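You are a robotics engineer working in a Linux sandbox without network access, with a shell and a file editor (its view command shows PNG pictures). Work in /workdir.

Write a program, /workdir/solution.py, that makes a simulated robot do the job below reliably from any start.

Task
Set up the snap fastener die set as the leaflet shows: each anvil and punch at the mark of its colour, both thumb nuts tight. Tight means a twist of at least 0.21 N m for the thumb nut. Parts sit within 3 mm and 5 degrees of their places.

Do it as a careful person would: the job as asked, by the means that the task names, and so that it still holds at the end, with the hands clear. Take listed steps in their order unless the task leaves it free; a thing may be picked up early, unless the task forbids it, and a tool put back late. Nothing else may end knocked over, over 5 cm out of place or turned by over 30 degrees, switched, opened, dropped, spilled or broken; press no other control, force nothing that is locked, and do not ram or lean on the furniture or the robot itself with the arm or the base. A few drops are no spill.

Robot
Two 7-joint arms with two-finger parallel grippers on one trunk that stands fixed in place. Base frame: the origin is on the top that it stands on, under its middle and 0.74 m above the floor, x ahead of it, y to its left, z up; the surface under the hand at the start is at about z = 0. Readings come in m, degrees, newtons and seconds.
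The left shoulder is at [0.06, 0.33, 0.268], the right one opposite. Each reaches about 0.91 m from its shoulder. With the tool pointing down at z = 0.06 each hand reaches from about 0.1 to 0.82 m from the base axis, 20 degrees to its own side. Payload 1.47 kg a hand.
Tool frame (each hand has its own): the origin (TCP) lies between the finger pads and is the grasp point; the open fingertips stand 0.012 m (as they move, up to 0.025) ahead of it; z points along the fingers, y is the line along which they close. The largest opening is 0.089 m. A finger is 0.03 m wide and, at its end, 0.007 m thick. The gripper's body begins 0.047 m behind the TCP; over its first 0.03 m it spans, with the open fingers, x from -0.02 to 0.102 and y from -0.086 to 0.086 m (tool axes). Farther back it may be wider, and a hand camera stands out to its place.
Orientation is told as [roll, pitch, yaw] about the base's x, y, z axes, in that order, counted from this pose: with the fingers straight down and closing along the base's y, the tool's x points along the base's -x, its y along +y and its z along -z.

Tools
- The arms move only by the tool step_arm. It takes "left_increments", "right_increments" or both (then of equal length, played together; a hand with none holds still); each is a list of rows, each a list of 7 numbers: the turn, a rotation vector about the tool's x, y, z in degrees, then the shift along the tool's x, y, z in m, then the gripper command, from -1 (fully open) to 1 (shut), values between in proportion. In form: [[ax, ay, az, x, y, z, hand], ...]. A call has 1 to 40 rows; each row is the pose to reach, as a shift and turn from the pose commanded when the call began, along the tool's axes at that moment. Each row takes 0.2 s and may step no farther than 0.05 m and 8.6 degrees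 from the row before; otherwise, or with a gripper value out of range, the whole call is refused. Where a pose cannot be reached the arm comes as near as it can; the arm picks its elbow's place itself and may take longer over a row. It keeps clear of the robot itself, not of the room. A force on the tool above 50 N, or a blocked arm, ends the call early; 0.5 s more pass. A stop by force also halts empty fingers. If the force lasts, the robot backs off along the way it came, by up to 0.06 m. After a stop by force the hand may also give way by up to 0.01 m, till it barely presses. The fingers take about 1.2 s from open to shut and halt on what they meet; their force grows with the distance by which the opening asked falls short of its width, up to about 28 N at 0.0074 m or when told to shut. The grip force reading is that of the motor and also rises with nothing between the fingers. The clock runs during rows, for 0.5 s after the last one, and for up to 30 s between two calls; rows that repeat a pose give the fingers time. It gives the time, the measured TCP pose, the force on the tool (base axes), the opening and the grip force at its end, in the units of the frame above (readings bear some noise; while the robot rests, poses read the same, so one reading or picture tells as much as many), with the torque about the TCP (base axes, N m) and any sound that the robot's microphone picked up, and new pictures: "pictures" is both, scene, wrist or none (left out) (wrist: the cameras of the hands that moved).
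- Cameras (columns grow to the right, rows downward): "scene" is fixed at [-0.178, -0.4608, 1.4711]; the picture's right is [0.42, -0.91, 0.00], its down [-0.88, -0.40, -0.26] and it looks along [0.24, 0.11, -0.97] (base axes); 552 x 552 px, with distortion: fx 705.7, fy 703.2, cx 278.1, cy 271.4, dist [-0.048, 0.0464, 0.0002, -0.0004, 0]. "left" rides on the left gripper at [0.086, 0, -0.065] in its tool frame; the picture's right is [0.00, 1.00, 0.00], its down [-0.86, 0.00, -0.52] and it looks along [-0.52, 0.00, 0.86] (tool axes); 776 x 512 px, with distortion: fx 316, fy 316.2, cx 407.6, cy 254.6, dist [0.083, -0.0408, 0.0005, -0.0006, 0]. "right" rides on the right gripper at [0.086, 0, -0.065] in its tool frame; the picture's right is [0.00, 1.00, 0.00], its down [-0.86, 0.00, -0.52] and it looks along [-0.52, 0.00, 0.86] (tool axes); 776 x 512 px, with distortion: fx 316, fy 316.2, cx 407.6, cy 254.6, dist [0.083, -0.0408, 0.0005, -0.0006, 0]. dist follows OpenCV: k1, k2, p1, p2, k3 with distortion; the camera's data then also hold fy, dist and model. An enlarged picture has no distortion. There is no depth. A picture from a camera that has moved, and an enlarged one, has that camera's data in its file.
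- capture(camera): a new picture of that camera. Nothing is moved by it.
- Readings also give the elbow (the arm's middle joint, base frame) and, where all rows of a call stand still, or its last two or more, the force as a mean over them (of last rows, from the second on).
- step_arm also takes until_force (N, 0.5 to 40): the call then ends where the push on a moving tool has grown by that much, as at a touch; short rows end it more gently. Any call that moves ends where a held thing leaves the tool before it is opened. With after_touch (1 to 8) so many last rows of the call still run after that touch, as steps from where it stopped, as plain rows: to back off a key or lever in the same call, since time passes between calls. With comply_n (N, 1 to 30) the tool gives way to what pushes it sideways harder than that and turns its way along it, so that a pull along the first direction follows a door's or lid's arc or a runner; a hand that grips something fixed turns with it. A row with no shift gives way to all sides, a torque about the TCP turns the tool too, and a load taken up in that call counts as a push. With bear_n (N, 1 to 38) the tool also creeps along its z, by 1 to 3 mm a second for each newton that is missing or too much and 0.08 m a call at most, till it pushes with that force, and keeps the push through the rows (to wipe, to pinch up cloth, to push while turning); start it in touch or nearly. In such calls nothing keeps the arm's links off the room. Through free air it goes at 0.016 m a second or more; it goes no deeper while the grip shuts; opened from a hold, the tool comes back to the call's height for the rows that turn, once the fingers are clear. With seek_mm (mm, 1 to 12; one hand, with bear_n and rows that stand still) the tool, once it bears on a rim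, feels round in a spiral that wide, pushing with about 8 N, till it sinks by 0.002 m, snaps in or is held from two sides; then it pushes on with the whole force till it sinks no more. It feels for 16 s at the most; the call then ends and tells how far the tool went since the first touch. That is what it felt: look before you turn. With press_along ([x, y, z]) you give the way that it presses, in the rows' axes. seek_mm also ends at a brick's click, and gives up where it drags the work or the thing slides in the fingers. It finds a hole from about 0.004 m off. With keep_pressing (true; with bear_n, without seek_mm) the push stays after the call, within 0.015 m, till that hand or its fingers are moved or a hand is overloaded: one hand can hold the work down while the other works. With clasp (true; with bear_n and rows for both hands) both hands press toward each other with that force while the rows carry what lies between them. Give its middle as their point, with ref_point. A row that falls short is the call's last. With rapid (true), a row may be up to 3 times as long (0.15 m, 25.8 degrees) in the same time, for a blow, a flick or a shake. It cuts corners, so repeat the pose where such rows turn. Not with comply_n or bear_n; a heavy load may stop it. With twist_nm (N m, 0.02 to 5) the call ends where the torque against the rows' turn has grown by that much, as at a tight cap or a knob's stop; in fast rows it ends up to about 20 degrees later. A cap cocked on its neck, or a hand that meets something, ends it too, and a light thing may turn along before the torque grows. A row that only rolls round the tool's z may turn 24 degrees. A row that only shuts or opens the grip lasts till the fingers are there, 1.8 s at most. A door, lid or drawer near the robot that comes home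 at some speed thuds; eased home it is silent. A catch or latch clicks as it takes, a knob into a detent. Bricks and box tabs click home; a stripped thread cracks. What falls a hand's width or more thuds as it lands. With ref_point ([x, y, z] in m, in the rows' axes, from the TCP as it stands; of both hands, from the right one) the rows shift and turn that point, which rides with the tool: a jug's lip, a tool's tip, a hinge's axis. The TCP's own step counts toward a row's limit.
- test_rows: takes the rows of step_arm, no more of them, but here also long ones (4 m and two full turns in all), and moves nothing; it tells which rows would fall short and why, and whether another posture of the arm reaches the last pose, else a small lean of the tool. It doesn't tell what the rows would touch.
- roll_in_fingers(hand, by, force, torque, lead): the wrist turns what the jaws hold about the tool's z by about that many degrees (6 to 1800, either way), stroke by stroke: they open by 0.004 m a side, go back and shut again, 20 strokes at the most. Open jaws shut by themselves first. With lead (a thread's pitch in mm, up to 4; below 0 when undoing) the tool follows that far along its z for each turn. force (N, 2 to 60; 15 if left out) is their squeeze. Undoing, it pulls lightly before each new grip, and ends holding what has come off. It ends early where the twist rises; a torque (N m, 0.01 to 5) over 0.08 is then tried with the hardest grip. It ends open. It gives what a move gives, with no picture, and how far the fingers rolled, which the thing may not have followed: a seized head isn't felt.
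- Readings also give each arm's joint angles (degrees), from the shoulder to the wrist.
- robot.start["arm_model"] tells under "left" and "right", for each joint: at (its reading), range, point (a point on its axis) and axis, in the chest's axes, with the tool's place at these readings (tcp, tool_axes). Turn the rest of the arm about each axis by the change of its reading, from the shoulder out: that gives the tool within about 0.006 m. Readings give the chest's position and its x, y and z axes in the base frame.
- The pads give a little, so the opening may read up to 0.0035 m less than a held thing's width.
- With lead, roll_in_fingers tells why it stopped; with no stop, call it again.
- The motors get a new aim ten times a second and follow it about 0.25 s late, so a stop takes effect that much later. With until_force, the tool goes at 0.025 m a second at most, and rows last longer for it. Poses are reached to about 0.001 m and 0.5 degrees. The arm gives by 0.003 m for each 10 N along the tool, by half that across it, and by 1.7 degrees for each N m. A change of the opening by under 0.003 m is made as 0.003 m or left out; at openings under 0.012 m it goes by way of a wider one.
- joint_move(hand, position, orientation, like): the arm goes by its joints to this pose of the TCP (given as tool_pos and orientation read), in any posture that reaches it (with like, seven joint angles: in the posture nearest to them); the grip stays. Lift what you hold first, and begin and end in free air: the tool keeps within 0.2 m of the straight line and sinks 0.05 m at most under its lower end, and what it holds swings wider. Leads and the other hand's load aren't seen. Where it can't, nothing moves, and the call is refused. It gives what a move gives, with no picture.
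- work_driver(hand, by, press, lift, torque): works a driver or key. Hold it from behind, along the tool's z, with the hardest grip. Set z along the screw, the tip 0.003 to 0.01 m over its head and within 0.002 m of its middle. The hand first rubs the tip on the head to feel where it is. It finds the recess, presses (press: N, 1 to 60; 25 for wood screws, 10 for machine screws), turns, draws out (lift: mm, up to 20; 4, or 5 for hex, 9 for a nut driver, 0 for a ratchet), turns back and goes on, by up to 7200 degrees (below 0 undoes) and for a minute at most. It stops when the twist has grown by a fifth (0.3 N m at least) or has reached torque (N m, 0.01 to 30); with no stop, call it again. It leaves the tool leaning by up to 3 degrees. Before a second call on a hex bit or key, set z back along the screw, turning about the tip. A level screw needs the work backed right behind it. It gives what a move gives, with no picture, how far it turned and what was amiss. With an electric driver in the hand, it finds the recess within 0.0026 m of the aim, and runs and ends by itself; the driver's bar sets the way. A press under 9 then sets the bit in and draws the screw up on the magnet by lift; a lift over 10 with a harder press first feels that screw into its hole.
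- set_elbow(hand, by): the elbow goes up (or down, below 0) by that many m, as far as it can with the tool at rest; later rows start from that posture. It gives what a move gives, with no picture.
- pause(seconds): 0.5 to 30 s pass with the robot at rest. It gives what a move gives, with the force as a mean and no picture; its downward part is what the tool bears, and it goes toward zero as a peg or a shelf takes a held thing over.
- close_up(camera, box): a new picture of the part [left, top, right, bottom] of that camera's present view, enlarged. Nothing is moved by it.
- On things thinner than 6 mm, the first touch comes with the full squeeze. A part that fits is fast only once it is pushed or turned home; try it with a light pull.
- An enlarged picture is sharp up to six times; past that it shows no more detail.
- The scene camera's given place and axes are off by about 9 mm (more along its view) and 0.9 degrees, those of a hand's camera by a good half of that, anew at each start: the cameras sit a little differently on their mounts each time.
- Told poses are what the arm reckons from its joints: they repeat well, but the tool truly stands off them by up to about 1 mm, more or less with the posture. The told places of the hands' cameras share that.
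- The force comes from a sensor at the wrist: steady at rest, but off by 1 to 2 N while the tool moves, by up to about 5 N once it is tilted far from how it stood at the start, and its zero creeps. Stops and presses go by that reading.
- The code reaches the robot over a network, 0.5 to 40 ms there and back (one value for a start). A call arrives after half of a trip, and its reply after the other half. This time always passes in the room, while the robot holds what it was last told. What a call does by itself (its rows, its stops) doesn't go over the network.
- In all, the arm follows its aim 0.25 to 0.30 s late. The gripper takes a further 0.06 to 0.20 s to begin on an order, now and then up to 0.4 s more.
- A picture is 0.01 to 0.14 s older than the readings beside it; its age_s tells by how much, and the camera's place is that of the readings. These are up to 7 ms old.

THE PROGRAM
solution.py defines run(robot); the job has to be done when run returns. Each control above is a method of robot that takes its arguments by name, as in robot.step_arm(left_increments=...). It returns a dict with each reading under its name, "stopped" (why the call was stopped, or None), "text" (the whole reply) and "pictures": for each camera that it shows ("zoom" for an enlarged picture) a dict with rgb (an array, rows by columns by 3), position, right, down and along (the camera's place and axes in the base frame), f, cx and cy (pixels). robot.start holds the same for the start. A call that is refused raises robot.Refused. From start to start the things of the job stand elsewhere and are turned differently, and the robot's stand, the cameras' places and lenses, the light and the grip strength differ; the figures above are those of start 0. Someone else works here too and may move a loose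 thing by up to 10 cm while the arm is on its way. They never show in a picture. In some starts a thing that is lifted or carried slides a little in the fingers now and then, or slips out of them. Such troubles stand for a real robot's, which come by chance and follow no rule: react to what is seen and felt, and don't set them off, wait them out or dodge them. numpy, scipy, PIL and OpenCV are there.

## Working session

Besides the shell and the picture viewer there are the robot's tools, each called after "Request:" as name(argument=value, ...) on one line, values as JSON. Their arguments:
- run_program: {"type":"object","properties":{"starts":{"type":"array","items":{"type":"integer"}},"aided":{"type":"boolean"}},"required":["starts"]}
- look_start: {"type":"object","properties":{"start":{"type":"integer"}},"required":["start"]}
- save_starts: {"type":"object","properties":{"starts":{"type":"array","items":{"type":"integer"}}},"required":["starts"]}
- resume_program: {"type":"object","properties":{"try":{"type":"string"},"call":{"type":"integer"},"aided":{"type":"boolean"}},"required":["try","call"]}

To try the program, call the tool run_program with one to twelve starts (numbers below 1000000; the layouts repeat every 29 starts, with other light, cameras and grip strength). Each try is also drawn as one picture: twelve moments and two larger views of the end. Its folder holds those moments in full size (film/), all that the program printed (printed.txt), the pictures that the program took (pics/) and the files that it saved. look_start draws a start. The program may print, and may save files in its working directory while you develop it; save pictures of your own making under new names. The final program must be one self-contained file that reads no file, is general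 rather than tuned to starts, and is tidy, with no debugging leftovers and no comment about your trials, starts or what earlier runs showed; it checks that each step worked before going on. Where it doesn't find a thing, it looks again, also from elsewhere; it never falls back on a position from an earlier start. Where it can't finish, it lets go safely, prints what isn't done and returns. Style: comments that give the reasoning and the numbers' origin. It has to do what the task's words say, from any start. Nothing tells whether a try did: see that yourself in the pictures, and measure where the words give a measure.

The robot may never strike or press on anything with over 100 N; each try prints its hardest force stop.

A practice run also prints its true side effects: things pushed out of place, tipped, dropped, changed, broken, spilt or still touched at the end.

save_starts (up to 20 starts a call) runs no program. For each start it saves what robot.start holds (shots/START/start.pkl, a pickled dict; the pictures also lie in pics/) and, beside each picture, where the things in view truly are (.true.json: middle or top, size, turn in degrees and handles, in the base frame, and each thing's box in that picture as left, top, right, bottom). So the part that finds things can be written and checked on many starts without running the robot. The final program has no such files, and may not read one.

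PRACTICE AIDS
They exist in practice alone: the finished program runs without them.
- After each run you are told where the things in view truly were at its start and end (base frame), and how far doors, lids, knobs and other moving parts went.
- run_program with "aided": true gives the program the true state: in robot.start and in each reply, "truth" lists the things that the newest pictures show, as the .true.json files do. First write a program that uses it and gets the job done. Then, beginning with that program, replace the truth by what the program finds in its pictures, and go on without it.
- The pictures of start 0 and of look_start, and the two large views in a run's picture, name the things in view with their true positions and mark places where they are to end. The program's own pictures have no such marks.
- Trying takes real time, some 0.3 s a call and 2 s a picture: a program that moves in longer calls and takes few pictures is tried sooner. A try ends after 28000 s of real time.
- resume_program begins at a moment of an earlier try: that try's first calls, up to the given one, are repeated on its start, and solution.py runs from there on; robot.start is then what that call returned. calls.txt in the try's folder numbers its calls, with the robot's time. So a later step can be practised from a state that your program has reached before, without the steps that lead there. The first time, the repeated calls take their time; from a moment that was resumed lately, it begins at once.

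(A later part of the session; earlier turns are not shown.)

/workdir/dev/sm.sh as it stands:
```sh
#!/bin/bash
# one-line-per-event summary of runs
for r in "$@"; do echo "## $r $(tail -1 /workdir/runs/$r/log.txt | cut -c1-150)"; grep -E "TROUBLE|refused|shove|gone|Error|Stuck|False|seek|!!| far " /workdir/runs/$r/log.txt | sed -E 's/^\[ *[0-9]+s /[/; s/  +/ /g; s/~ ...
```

Request:
run_program(starts=[11,12,13,14,15,16], aided=true)

```text
start 11: the program ran to its end; ended at 1267 s after 580 calls; force stops 0; side effects: none; picture: runs/023_start11/film.png
truly, at the start (base frame, m): anvil middle [0.255, 0.41, 0.019], turned -90.0 degrees; punch middle [0.369, 0.241, 0.01], turned 159.0 degrees; urethane spring middle [0.308, -0.224, 0.01], turned -111.0 degrees; anvil middle [0.23, 0.326, 0.013], turned 163.0 degrees; punch middle [0.335, 0.46, 0.038], turned -90.0 degrees; urethane spring middle [0.116, -0.161, 0.01], turned -72.0 degrees; anvil middle [0.287, 0.459, 0.013], turned -138.0 degrees; punch middle [0.335, 0.41, 0.038], turned -90.0 degrees; urethane spring middle [0.403, -0.004, 0.01], turned -10.0 degrees; cloth fence middle [0.425, 0.252, 0.008], turned -95.0 degrees; guide plate middle [0.466, -0.164, 0.01], turned -12.0 degrees; pillar spacer middle [0.195, 0.033, 0.02], turned -37.0 degrees; pillar spacer middle [0.4, 0.122, 0.02], turned -162.0 degrees; finger guard middle [0.425, 0.49, 0.035], turned -90.0 degrees; thumb nut middle [0.111, -0.06, 0.009], turned -154.0 degrees; thumb nut middle [0.376, -0.318, 0.009], turned 6.0 degrees
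truly, at the end (base frame, m): punch middle [0.295, 0.185, 0.078], turned -33.0 degrees; urethane spring middle [0.295, 0.095, 0.084], turned -84.0 degrees; anvil middle [0.295, 0.14, 0.021], turned 148.0 degrees; punch middle [0.295, 0.14, 0.078], turned -135.0 degrees; urethane spring middle [0.295, 0.185, 0.084], turned 153.0 degrees; anvil middle [0.295, 0.095, 0.021], turned 175.0 degrees; punch middle [0.295, 0.095, 0.078], turned -136.0 degrees; urethane spring middle [0.295, 0.141, 0.084], turned 16.0 degrees; cloth fence middle [0.331, 0.14, 0.028], turned -90.0 degrees; guide plate middle [0.294, 0.141, 0.07], turned 90.0 degrees; pillar spacer middle [0.295, 0.039, 0.04], turned -178.0 degrees; finger guard middle [0.251, 0.139, 0.06], turned -90.0 degrees; thumb nut middle [0.295, 0.24, 0.083], turned 65.0 degrees; thumb nut middle [0.295, 0.04, 0.083], turned 56.0 degrees
The yellow thumb nut: the yellow thumb nut has slipped out.
The orange urethane spring: the fingers missed it.
due []

start 12: the program ran to its end; ended at 1254 s after 571 calls; force stops 0; side effects: none; picture: runs/023_start12/film.png
truly, at the start (base frame, m): anvil middle [0.255, 0.31, 0.019], turned -90.0 degrees; punch middle [0.314, 0.221, 0.01], turned -102.0 degrees; urethane spring middle [0.516, -0.27, 0.01], turned 30.0 degrees; anvil middle [0.092, 0.171, 0.013], turned -146.0 degrees; punch middle [0.293, 0.357, 0.01], turned -7.0 degrees; urethane spring middle [0.184, -0.144, 0.01], turned -132.0 degrees; anvil middle [0.224, 0.375, 0.013], turned 141.0 degrees; punch middle [0.38, 0.293, 0.01], turned 30.0 degrees; urethane spring middle [0.106, -0.219, 0.01], turned -95.0 degrees; cloth fence middle [0.446, 0.168, 0.008], turned 108.0 degrees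; guide plate middle [0.403, -0.149, 0.01], turned -94.0 degrees; pillar spacer middle [0.16, -0.002, 0.02], turned -94.0 degrees; pillar spacer middle [0.349, -0.149, 0.02], turned -84.0 degrees; finger guard middle [0.425, 0.39, 0.035], turned -90.0 degrees; thumb nut middle [0.118, -0.138, 0.009], turned 132.0 degrees; thumb nut middle [0.292, -0.214, 0.009], turned 150.0 degrees
truly, at the end (base frame, m): anvil middle [0.295, 0.085, 0.021], turned -105.0 degrees; punch middle [0.296, 0.085, 0.078], turned -19.0 degrees; urethane spring middle [0.295, 0.084, 0.084], turned 90.0 degrees; anvil middle [0.295, 0.04, 0.021], turned -71.0 degrees; punch middle [0.295, 0.04, 0.078], turned -5.0 degrees; urethane spring middle [0.296, -0.006, 0.084], turned -100.0 degrees; anvil middle [0.295, -0.005, 0.021], turned 176.0 degrees; punch middle [0.296, -0.006, 0.078], turned -71.0 degrees; urethane spring middle [0.295, 0.039, 0.084], turned 141.0 degrees; cloth fence middle [0.331, 0.04, 0.028], turned 90.0 degrees; guide plate middle [0.295, 0.039, 0.07], turned -90.0 degrees; pillar spacer middle [0.295, -0.06, 0.04], turned -79.0 degrees; pillar spacer middle [0.295, 0.14, 0.04], turned -69.0 degrees; finger guard middle [0.251, 0.04, 0.06], turned -90.0 degrees; thumb nut middle [0.295, -0.06, 0.083], turned 168.0 degrees; thumb nut middle [0.295, 0.14, 0.083], turned -157.0 degrees
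due []

start 13: the program ran to its end; ended at 1362 s after 594 calls; force stops 0; side effects: none; picture: runs/023_start13/film.png
truly, at the start (base frame, m): anvil middle [0.237, 0.373, 0.01], turned 87.0 degrees; punch middle [0.234, 0.26, 0.034], turned -48.0 degrees; urethane spring middle [0.394, -0.399, 0.01], turned -21.0 degrees; anvil middle [0.107, 0.215, 0.013], turned -101.0 degrees; punch middle [0.293, 0.493, 0.01], turned 21.0 degrees; urethane spring middle [0.061, -0.23, 0.01], turned 116.0 degrees; punch middle [0.285, 0.36, 0.038], turned -90.0 degrees; urethane spring middle [0.153, 0.077, 0.01], turned -21.0 degrees; cloth fence middle [0.36, 0.14, 0.008], turned -71.0 degrees; guide plate middle [0.388, -0.194, 0.01], turned -104.0 degrees; pillar spacer middle [0.429, -0.019, 0.02], turned -104.0 degrees; pillar spacer middle [0.166, -0.128, 0.02], turned 19.0 degrees; finger guard middle [0.375, 0.44, 0.035], turned -90.0 degrees; thumb nut middle [0.258, -0.283, 0.009], turned -96.0 degrees; thumb nut middle [0.202, -0.269, 0.009], turned -16.0 degrees; leaflet middle [0.577, 0.134, 0.133], turned -88.0 degrees
truly, at the end (base frame, m): anvil middle [0.245, 0.135, 0.021], turned -101.0 degrees; punch middle [0.245, 0.135, 0.078], turned -132.0 degrees; urethane spring middle [0.246, 0.136, 0.084], turned 82.0 degrees; anvil middle [0.245, 0.09, 0.021], turned -102.0 degrees; punch middle [0.246, 0.09, 0.078], turned -116.0 degrees; urethane spring middle [0.245, 0.09, 0.084], turned 9.0 degrees; anvil middle [0.245, 0.045, 0.021], turned 83.0 degrees; punch middle [0.245, 0.045, 0.078], turned -135.0 degrees; urethane spring middle [0.245, 0.045, 0.084], turned -37.0 degrees; cloth fence middle [0.281, 0.09, 0.028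], turned -90.0 degrees; guide plate middle [0.245, 0.09, 0.07], turned -90.0 degrees; pillar spacer middle [0.245, -0.01, 0.04], turned -104.0 degrees; pillar spacer middle [0.245, 0.19, 0.04], turned 154.0 degrees; finger guard middle [0.201, 0.09, 0.06], turned -90.0 degrees; thumb nut middle [0.245, 0.19, 0.083], turned -147.0 degrees; thumb nut middle [0.245, -0.01, 0.083], turned -68.0 degrees
The red punch: it cannot be seated from this grip.
due []

start 14: the program ran to its end; ended at 1110 s after 506 calls; force stops 0; side effects: none; picture: runs/023_start14/film.png
truly, at the start (base frame, m): anvil middle [0.296, 0.087, 0.013], turned 36.0 degrees; punch middle [0.411, -0.071, 0.01], turned -157.0 degrees; urethane spring middle [0.466, -0.145, 0.01], turned 91.0 degrees; anvil middle [0.242, -0.008, 0.013], turned -4.0 degrees; punch middle [0.452, 0.068, 0.01], turned -14.0 degrees; urethane spring middle [0.429, -0.619, 0.01], turned 127.0 degrees; anvil middle [0.339, 0.261, 0.013], turned 150.0 degrees; punch middle [0.361, 0.118, 0.032], turned 132.0 degrees; urethane spring middle [0.129, -0.429, 0.01], turned 145.0 degrees; cloth fence middle [0.13, 0.034, 0.008], turned -105.0 degrees; guide plate middle [0.373, -0.531, 0.01], turned 2.0 degrees; pillar spacer middle [0.376, -0.15, 0.02], turned -92.0 degrees; pillar spacer middle [0.416, -0.337, 0.02], turned 112.0 degrees; finger guard middle [0.425, 0.19, 0.035], turned -90.0 degrees; thumb nut middle [0.298, -0.401, 0.009], turned -23.0 degrees; thumb nut middle [0.347, -0.664, 0.009], turned 135.0 degrees
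truly, at the end (base frame, m): anvil middle [0.295, -0.115, 0.021], turned 4.0 degrees; punch middle [0.295, -0.115, 0.078], turned -77.0 degrees; urethane spring middle [0.295, -0.204, 0.084], turned 90.0 degrees; anvil middle [0.295, -0.16, 0.021], turned -19.0 degrees; punch middle [0.295, -0.16, 0.078], turned -20.0 degrees; urethane spring middle [0.295, -0.115, 0.084], turned -174.0 degrees; anvil middle [0.295, -0.205, 0.021], turned 60.0 degrees; punch middle [0.295, -0.205, 0.078], turned 118.0 degrees; urethane spring middle [0.295, -0.159, 0.084], turned 142.0 degrees; cloth fence middle [0.331, -0.161, 0.028], turned -90.0 degrees; guide plate middle [0.295, -0.159, 0.07], turned 90.0 degrees; pillar spacer middle [0.295, -0.26, 0.04], turned -107.0 degrees; pillar spacer middle [0.295, -0.06, 0.04], turned 158.0 degrees; finger guard middle [0.251, -0.16, 0.06], turned -90.0 degrees; thumb nut middle [0.295, -0.26, 0.083], turned -1.0 degrees; thumb nut middle [0.295, -0.06, 0.083], turned -113.0 degrees
due []

start 15: the program ran to its end; ended at 1409 s after 634 calls; force stops 0; side effects: none; picture: runs/023_start15/film.png
truly, at the start (base frame, m): anvil middle [0.164, 0.106, 0.011], turned 168.0 degrees; punch middle [0.309, 0.005, 0.012], turned 124.0 degrees; urethane spring middle [0.344, -0.338, 0.01], turned -157.0 degrees; anvil middle [0.262, -0.002, 0.011], turned 167.0 degrees; punch middle [0.252, 0.25, 0.01], turned 103.0 degrees; urethane spring middle [0.136, -0.232, 0.01], turned 151.0 degrees; anvil middle [0.289, 0.136, 0.013], turned 155.0 degrees; punch middle [0.335, 0.11, 0.038], turned -90.0 degrees; urethane spring middle [0.161, -0.345, 0.01], turned -169.0 degrees; cloth fence middle [0.098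, 0.062, 0.008], turned -91.0 degrees; guide plate middle [0.395, -0.488, 0.01], turned 57.0 degrees; pillar spacer middle [0.401, -0.061, 0.02], turned 118.0 degrees; pillar spacer middle [0.198, -0.252, 0.02], turned 63.0 degrees; finger guard middle [0.425, 0.19, 0.035], turned -90.0 degrees; thumb nut middle [0.171, -0.41, 0.009], turned -98.0 degrees; thumb nut middle [0.191, -0.531, 0.009], turned 11.0 degrees
truly, at the end (base frame, m): punch middle [0.295, -0.114, 0.078], turned -13.0 degrees; urethane spring middle [0.295, -0.16, 0.084], turned -129.0 degrees; punch middle [0.295, -0.16, 0.078], turned -36.0 degrees; urethane spring middle [0.295, -0.205, 0.084], turned 165.0 degrees; punch middle [0.295, -0.205, 0.078], turned -121.0 degrees; urethane spring middle [0.295, -0.115, 0.084], turned -48.0 degrees; cloth fence middle [0.33, -0.16, 0.028], turned -90.0 degrees; guide plate middle [0.295, -0.16, 0.07], turned 90.0 degrees; pillar spacer middle [0.295, -0.26, 0.04], turned 93.0 degrees; finger guard middle [0.251, -0.16, 0.06], turned -90.0 degrees; thumb nut middle [0.295, -0.26, 0.083], turned -94.0 degrees; thumb nut middle [0.295, -0.06, 0.083], turned 66.0 degrees
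The green punch: it has slipped out.
due []

start 16: the program ran to its end; ended at 1348 s after 611 calls; force stops 0; side effects: none; picture: runs/023_start16/film.png
truly, at the start (base frame, m): anvil middle [0.255, 0.21, 0.019], turned -90.0 degrees; punch middle [0.413, 0.012, 0.01], turned -172.0 degrees; urethane spring middle [0.483, -0.288, 0.01], turned 53.0 degrees; anvil middle [0.185, 0.026, 0.013], turned 80.0 degrees; punch middle [0.335, 0.26, 0.038], turned -90.0 degrees; urethane spring middle [0.173, -0.172, 0.01], turned 6.0 degrees; anvil middle [0.19, 0.281, 0.013], turned 128.0 degrees; punch middle [0.389, 0.244, 0.01], turned 0.0 degrees; urethane spring middle [0.169, -0.066, 0.01], turned -26.0 degrees; cloth fence middle [0.248, 0.39, 0.008], turned 140.0 degrees; guide plate middle [0.384, -0.206, 0.01], turned -102.0 degrees; pillar spacer middle [0.274, -0.29, 0.02], turned -161.0 degrees; pillar spacer middle [0.556, -0.36, 0.02], turned -36.0 degrees; finger guard middle [0.425, 0.29, 0.035], turned -90.0 degrees; thumb nut middle [0.124, -0.224, 0.009], turned 109.0 degrees; thumb nut middle [0.307, -0.541, 0.009], turned 101.0 degrees
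truly, at the end (base frame, m): anvil middle [0.295, -0.015, 0.021], turned -119.0 degrees; punch middle [0.295, -0.014, 0.078], turned -113.0 degrees; urethane spring middle [0.294, -0.014, 0.084], turned 128.0 degrees; anvil middle [0.295, -0.06, 0.021], turned 64.0 degrees; punch middle [0.295, -0.06, 0.078], turned -119.0 degrees; urethane spring middle [0.296, -0.06, 0.084], turned 39.0 degrees; anvil middle [0.295, -0.105, 0.021], turned 33.0 degrees; punch middle [0.295, -0.104, 0.078], turned -54.0 degrees; urethane spring middle [0.295, -0.104, 0.084], turned -6.0 degrees; cloth fence middle [0.331, -0.06, 0.028], turned 90.0 degrees; guide plate middle [0.295, -0.06, 0.07], turned -90.0 degrees; pillar spacer middle [0.295, -0.16, 0.04], turned -162.0 degrees; pillar spacer middle [0.295, 0.04, 0.04], turned 24.0 degrees; finger guard middle [0.251, -0.061, 0.06], turned -90.0 degrees; thumb nut middle [0.295, -0.16, 0.083], turned 133.0 degrees; thumb nut middle [0.295, 0.04, 0.083], turned -171.0 degrees
The green anvil: the fingers missed it.
The white guide plate: it has slipped out.
due []
```

```bash
cd /workdir; N=12 W=170 dev/sm.sh 023_start11 023_start12 023_start13 023_start14 023_start15 023_start16; ls runs/023_start15 | grep -v '^ck' ; ls runs/023_start15/film
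```

```text
## 023_start11 [1348s c580 #138] END []
[c125 #51] far 0.81 [-0.12 -1.7 -0.01 3.31 0.19 -2.7 ]
[c274 #78] TROUBLE yellow thumb nut the yellow thumb nut has slipped out 
[c399 #101] TROUBLE orange urethane spring the fingers missed it 
[c434 #110] far 0.92 [ 0.02 0.65 -0. -2.21 0.2 -2.86]
[c440 #111] seek: height 0.3 off [-1.16 1.36] force [-0.4 -0.1 -0.9] [ 0.03 -0.03 -0.03]
[c466 #115] seek: height -0.7 off [-0.58 1.68] force [-0.5 -0.7 0.1] [ 0.11 0.05 -0.07]
[c570 #135] seek: height 0.1 off [-0.18 0.22] force [1.2 0.3 0.5] [ 0.08 0.14 -0.01]
## 023_start12 [1370s c571 #125] END []
[c134 #52] far 0.77 [ 0.2 -0.48 0. -0.97 0.03 0.31]
[c389 #96] seek: height -0.1 off [-1.78 -0.49] force [ 1. -1.1 1.1] [0.02 0. 0.01]
[c439 #104] seek: height -0.9 off [ 2.3 -1.32] force [-3.1 9.4 11.1] [ 0.05 0.18 -0.07]
[c504 #113] far 0.63 [-0.05 0.06 0. 0.69 -0.04 -0.23]
[c510 #114] seek: height -0.7 off [0.83 1.37] force [-0.5 0. 2. ] [ 0.13 -0.05 0.02]
[c530 #117] far 0.66 [-0.16 0.05 -0.01 0.71 0.19 0.24]
[c533 #118] far 0.73 [ 0.02 -0.11 0. 2.04 -0.09 0.45]
[c536 #118] seek: height 0.2 off [ 0.51 -0.19] force [-0.9 0.3 1.7] [ 0.15 -0.04 -0.01]
## 023_start13 [1469s c594 #130] END []
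[c129 #51] far 0.83 [ 0.01 2.99 -0. -2.91 -0.04 2.07]
[c152 #55] far 0.75 [ 0.21 -0.53 0. -0.9 0.19 -0.17]
[c155 #56] far 0.7 [ 0.15 0.07 0. 0.98 0.05 -0.55]
[c409 #99] far 0.78 [-0.03 -1.26 0.01 -2.35 -0.26 0.72]
[c483 #111] seek: height -0.6 off [ 1.63 -0.7 ] force [-0.2 0.3 0.6] [ 0.08 -0.01 -0.06]
[c518 #116] TROUBLE red punch it cannot be seated from this grip 
[c582 #127] far 0.78 [ 0.16 -7.99 -0.4 -0.32 0.11 1.21]
## 023_start14 [1192s c506 #119] END []
[c377 #96] seek: height -0.2 off [-0.4 2.46] force [-1. -0.5 1.1] [ 0.01 -0.09 -0.07]
[c443 #108] seek: height -0.7 off [0.37 1.46] force [-0.2 -0.2 -0.6] [-0.09 0.09 -0.02]
[c470 #112] seek: height -0.7 off [1.79 0.57] force [-0.9 -0.1 0.7] [ 0.01 -0.14 -0.05]
## 023_start15 [1507s c633 #140] END []
[c140 #51] far 0.62 [-0.07 -0.65 -0.01 -0.1 0.33 -0.19]
[c244 #68] far 0.7 [ -0.06 -11.88 -0.01 0.15 0.14 1.49]
[c359 #89] seek: height -1.1 off [-0.72 0.3 ] force [-0.2 0.2 0.5] [-0.01 0.01 0.02]
[c380 #93] seek: height -0.9 off [-0.41 -0.07] force [-0.5 0.1 -0.6] [ 0.02 0.02 -0.01]
[c430 #101] seek: height -0.1 off [-0.73 -1.12] force [0.4 0.6 0.2] [-0.11 0.01 0.02]
[c454 #105] seek: height -3.3 off [-1.69 -0.55] force [0.2 0.4 0. ] [-0.07 0.03 0. ]
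[c468 #107] refused joint_move right it found no way there; nothing moved [ 0.3 -7.8 -4.5 166.5 -3.4 61.3 -1.3] [ 0.15 -31.54 -3.7 159.68 -3.25 91.86 -1.3 ] [ 0.17 -0.35 
[c480 #109] seek: height -0.4 off [-0.38 -1.25] force [-0.3 0.6 -0.1] [-0.11 -0.03 -0.03]
[c492 #111] TROUBLE green punch it has slipped out 
[c612 #135] far 0.65 [-0.05 -2.81 0.27 0.24 -0.17 0.89]
[c614 #136] far 0.74 [ 0.17 2.37 -0.04 -0.49 0.02 4.59]
[c617 #137] far 0.67 [ 0.04 0.48 0.14 -0.11 0.26 2.08]
## 023_start16 [1428s c611 #142] END []
[c127 #50] TROUBLE green anvil the fingers missed it 
[c140 #55] gone black pillar spacer 0.20714285714285713
[c243 #76] far 0.78 [ 0.02 -0.71 0.02 -1.35 -0.45 0.34]
[c329 #91] TROUBLE white guide plate it has slipped out 
[c478 #119] seek: height -1.3 off [1.45 0.53] force [-0.8 0. 0.6] [ 0.07 -0.06 -0.03]
[c531 #127] seek: height -0.7 off [1.3 1.22] force [ 0.4 -1.1 0.8] [ 0.05 0. -0.1 ]
[c577 #135] seek: height -0.1 off [1.53 1.16] force [ 0.6 -1.9 -0.9] [ 0.18 0.27 -0.14]
calls.txt
film
film.png
log.txt
pics
printed.txt
replies.txt
solution.py
start.pkl
views.pkl
00_0s.png
01_36s.png
02_71s.png
03_121s.png
04_173s.png
05_259s.png
06_341s.png
07_505s.png
08_784s.png
09_1057s.png
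10_1244s.png
11_1409s.png
```

View /workdir/runs/023_start15/film.png

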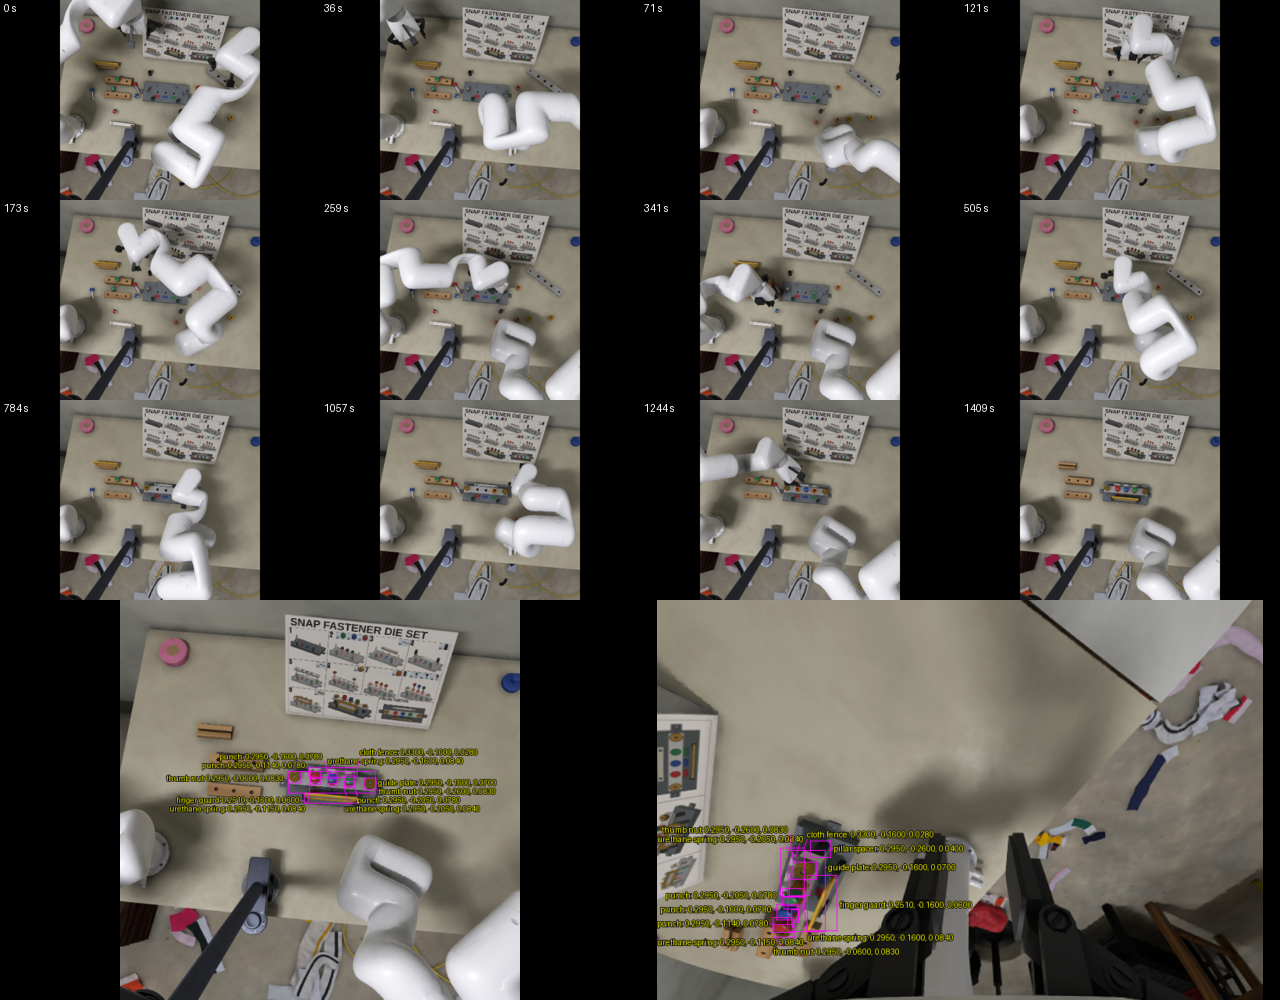

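```bash
cd /workdir; cat dev/ed.py; cat src/*.py | grep -v '# DEV$' > /tmp/final.py; awk '{ if (length($0)>110) c++; if (length($0)>100) d++ } END {print c, d, NR}' /tmp/final.py; awk 'length($0)>110 {print FILENAME": "FNR": "length($0)}' /tmp/final.py | head -60; python3 -m pyflakes /tmp/final.py 2>&1 | head; python3 --version; grep -n "seated.*green\|seated.*anvil\|seated.*spacer" runs/023_start15/log.txt | cut -c1-150; grep -n "roll " runs/023_start15/log.txt | cut -c1-260; grep -n "roll_in" runs/023_start15/replies.txt | cut -c1-520 | tail -2
```

```text
def sub(f,a,b):
    f='/workdir/src/'+[x for x in __import__('os').listdir('/workdir/src') if x.startswith(f)][0] if len(f)==1 else f
    s=open(f).read(); assert s.count(a)==1,(f,a[:60],s.count(a)); open(f,'w').write(s.replace(a,b))
def between(f,a,b,new):
    f='/workdir/src/'+[x for x in __import__('os').listdir('/workdir/src') if x.startswith(f)][0]
    s=open(f).read(); assert s.count(a)==1,(f,a,s.count(a)); i=s.index(a); j=s.index(b,i+1) if b else len(s); open(f,'w').write(s[:i]+new+s[j:])
24 86 2100
/tmp/final.py: 138: 111
/tmp/final.py: 485: 115
/tmp/final.py: 586: 118
/tmp/final.py: 1005: 112
/tmp/final.py: 1288: 120
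/tmp/final.py: 1293: 111
/tmp/final.py: 1345: 111
/tmp/final.py: 1368: 116
/tmp/final.py: 1481: 114
/tmp/final.py: 1515: 116
/tmp/final.py: 1524: 111
/tmp/final.py: 1587: 111
/tmp/final.py: 1599: 116
/tmp/final.py: 1606: 117
/tmp/final.py: 1700: 113
/tmp/final.py: 1750: 118
/tmp/final.py: 1752: 112
/tmp/final.py: 1817: 111
/tmp/final.py: 1819: 116
/tmp/final.py: 1832: 111
/tmp/final.py: 1860: 112
/tmp/final.py: 2005: 117
/tmp/final.py: 2019: 112
/tmp/final.py: 2055: 112
python3.13: No module named pyflakes
Python 3.13.15
46:[ 350s c149 #53]   seated green anvil 0.64 [ 0.2   0.21  0.    0.38 -1.03  0.76] True
64:[ 470s c211 #63]   seated red anvil 0.95 [-0.04 -0.23 -0.    0.19 -0.09 -0.74] True
78:[ 538s c253 #70]   seated blue anvil 0.95 [-0.    0.1   0.    0.7  -0.53 -0.12] True
96:[ 641s c301 #78]   seated black pillar spacer 0.92 [-0.32  0.02 -0.    0.68  0.43  0.1 ] True
105:[ 672s c320 #82]   seated black pillar spacer 0.94 [-0.03 -0.23 -0.    0.68 -0.11  0.21] True
217:[1443s c599 #133]   seated green punch 0.93 [ 0.54 -0.04  0.    0.1   0.3   0.68] True
138:[ 801s c392 #95]   roll None [ 0.42 -0.5  -2.89]
139:[ 851s c393 #95]   roll None [ 0.35 -0.6  -6.39]
140:[ 875s c394 #95]   roll the twist at the wrist rose to the torque asked for [ 0.12 -0.24 -7.59]
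145:[ 925s c406 #97]   roll None [-0.38 -0.22 -4.1 ]
146:[ 977s c407 #97]   roll None [-0.38 -0.32 -8.3 ]
147:[1013s c408 #97]   roll the twist at the wrist rose to the torque asked for [-0.11 -0.15 -9.4 ]
407:407 right roll_in_fingers {'hand': 'right', 'by': 1800, 'force': 15, 'torque': 0.32, 'lead': 1.25} [[0.2955, -0.0603, 0.1029], [0.0, 0.3, -0.7], [-0.03, -0.01, -0.01], 0.0448] None ['fingers rolled: 900.0', 'strokes: 6']
408:408 right roll_in_fingers {'hand': 'right', 'by': 1800, 'force': 15, 'torque': 0.32, 'lead': 1.25} [[0.2957, -0.0599, 0.1018], [0.3, 0.4, -0.7], [-0.04, 0.05, 0.0], 0.0451] the twist at the wrist rose to the torque asked for ['fingers rolled: 256.0', 'strokes: 4']
```

```bash
cd /workdir; grep -h "misfit" runs/02[0-3]*/log.txt | sed -E 's/.*#([0-9]+)\] (left|right).*misfit ([0-9.e-]+).*/\1 \2 \3/' | awk '{printf "%s:%s:%.2f ", $1,substr($2,1,1),$3*1000}'; echo; awk 'length($0)>110 {print FNR": "$0}' /tmp/final.py
```

```text
5:l:0.61 13:r:0.42 5:l:0.39 13:r:0.58 5:l:0.27 13:r:0.26 5:l:0.51 13:r:0.88 5:l:0.34 13:r:0.38 5:l:0.25 13:r:0.47 5:l:0.51 13:r:0.99 5:l:0.35 13:r:0.38 5:l:1.19 13:r:0.59 5:l:0.29 13:r:0.69 5:l:0.53 13:r:0.72 5:l:0.33 13:r:0.34 5:l:0.76 13:r:0.47 5:l:0.37 13:r:0.36 5:l:0.63 13:r:0.34 5:l:0.63 13:r:0.46 
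138:         low, high, mid, half = (np.float32(a.T[..., None]) for a in (self.low, self.high, self.mid, self.half))
485:         x, y, z = np.moveaxis(times(tools[..., :3, :3].swapaxes(-1, -2), self.shoulder - tools[..., :3, 3]), -1, 0)
586:             T = self.aim @ nudge(move * (difference(self.aim, self.T)[3:] @ move[3:]) / (move[3:] @ move[3:] + 1e-12))
1005:     starts = [shift(*places[np.argmax(score)]) @ shift(x, y) for x in (-0.015, 0, 0.015) for y in (-0.01, 0.01)]
1288:                           for distance, slant in ((0.24, 5), (0.24, 18), (0.24, 30), (0.24, 45), (0.32, 25), (0.32, 55))
1293:             costs += [weight * np.any([body.hides(some, eye) for body in screens], 0).sum() / max(len(some), 1)
1345:                     self.examine_bar(kind, [T @ axis @ turn('y', roll) @ inv(axis) for roll in rolls], TUMBLED)
1368:             for colour, place in sorted(due, key=lambda hint: hint[1][1], reverse=bool(self.arms[0].T[1, 3] < 0.6)):
1481:                 cost += 50 * (kind.is_round and width < kind.zones[0, 2] and carry(inv(tool), kind.middle)[0] < 0)
1515:         found += [(cost, tool, drop) for cost, tool in zip(costs + arm.chain.strain(tools), tools) if cost < np.inf]
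1524:     holder = [Body(hand_shape(round((giver.width + 2 * gap) / MM)), high @ giver.tool) for gap in (0, GAPS[1])]
1587:             return min((taker.cost + seating(arm.other, taker) for taker in takeovers(kind, grip, 2 * MM)[:1]),
1599:     for batch in itertools.chain(batches((item for item in rated if bearing(*item[1:]) not in settled), 100), [[]]):
1606:                 if extra < np.inf and onward(number, route) < np.inf and bearing(twin, number, route) not in settled:
1700:                     plans.append((course[0] + self.chance.uniform(0, variety), arm, course[1][2][1].width, ways))
1750:         if len(groups[1]) == 1 or min(body.distance(part.points).min() for body in self.obstacles(*groups[1])) > 0.03:
1752:         ways = sorted(((cost + self.chance.uniform(0, variety / 3), [back(start), start, end, back(end)], group)
1817:                                   body.distance(carry(tools, hand[::37])).min(1) + 0.02) for body in known], 0)
1819:         costs += np.minimum(arm.other.chain.strain(tools), 100) + 200 * norm(tools[:, :3, 3] - arm.T[:3, 3], axis=1)
1832:         for tilt, heading, roll in itertools.product(range(30, 91, 15), range(-60, 61, 30), range(0, 360, 30)):
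1860:                     ways = [(grip.cost, [back(part.T @ grip.tool), part.T @ grip.tool], grip) for grip in takers
2005:         if exposed := [part for part in self.parts if part.seat is not None and part.kind in (SPRING, PUNCH, GUARD)]:
2019:                 return min(parts, key=lambda part: self.setbacks(part) + norm(part.middle - self.shoe.T[:3, 3]))
2055:         self.find_again(part, [T for T in guesses if restless(Body(part.shape, T), self.obstacles(part)) < 0.3])
```

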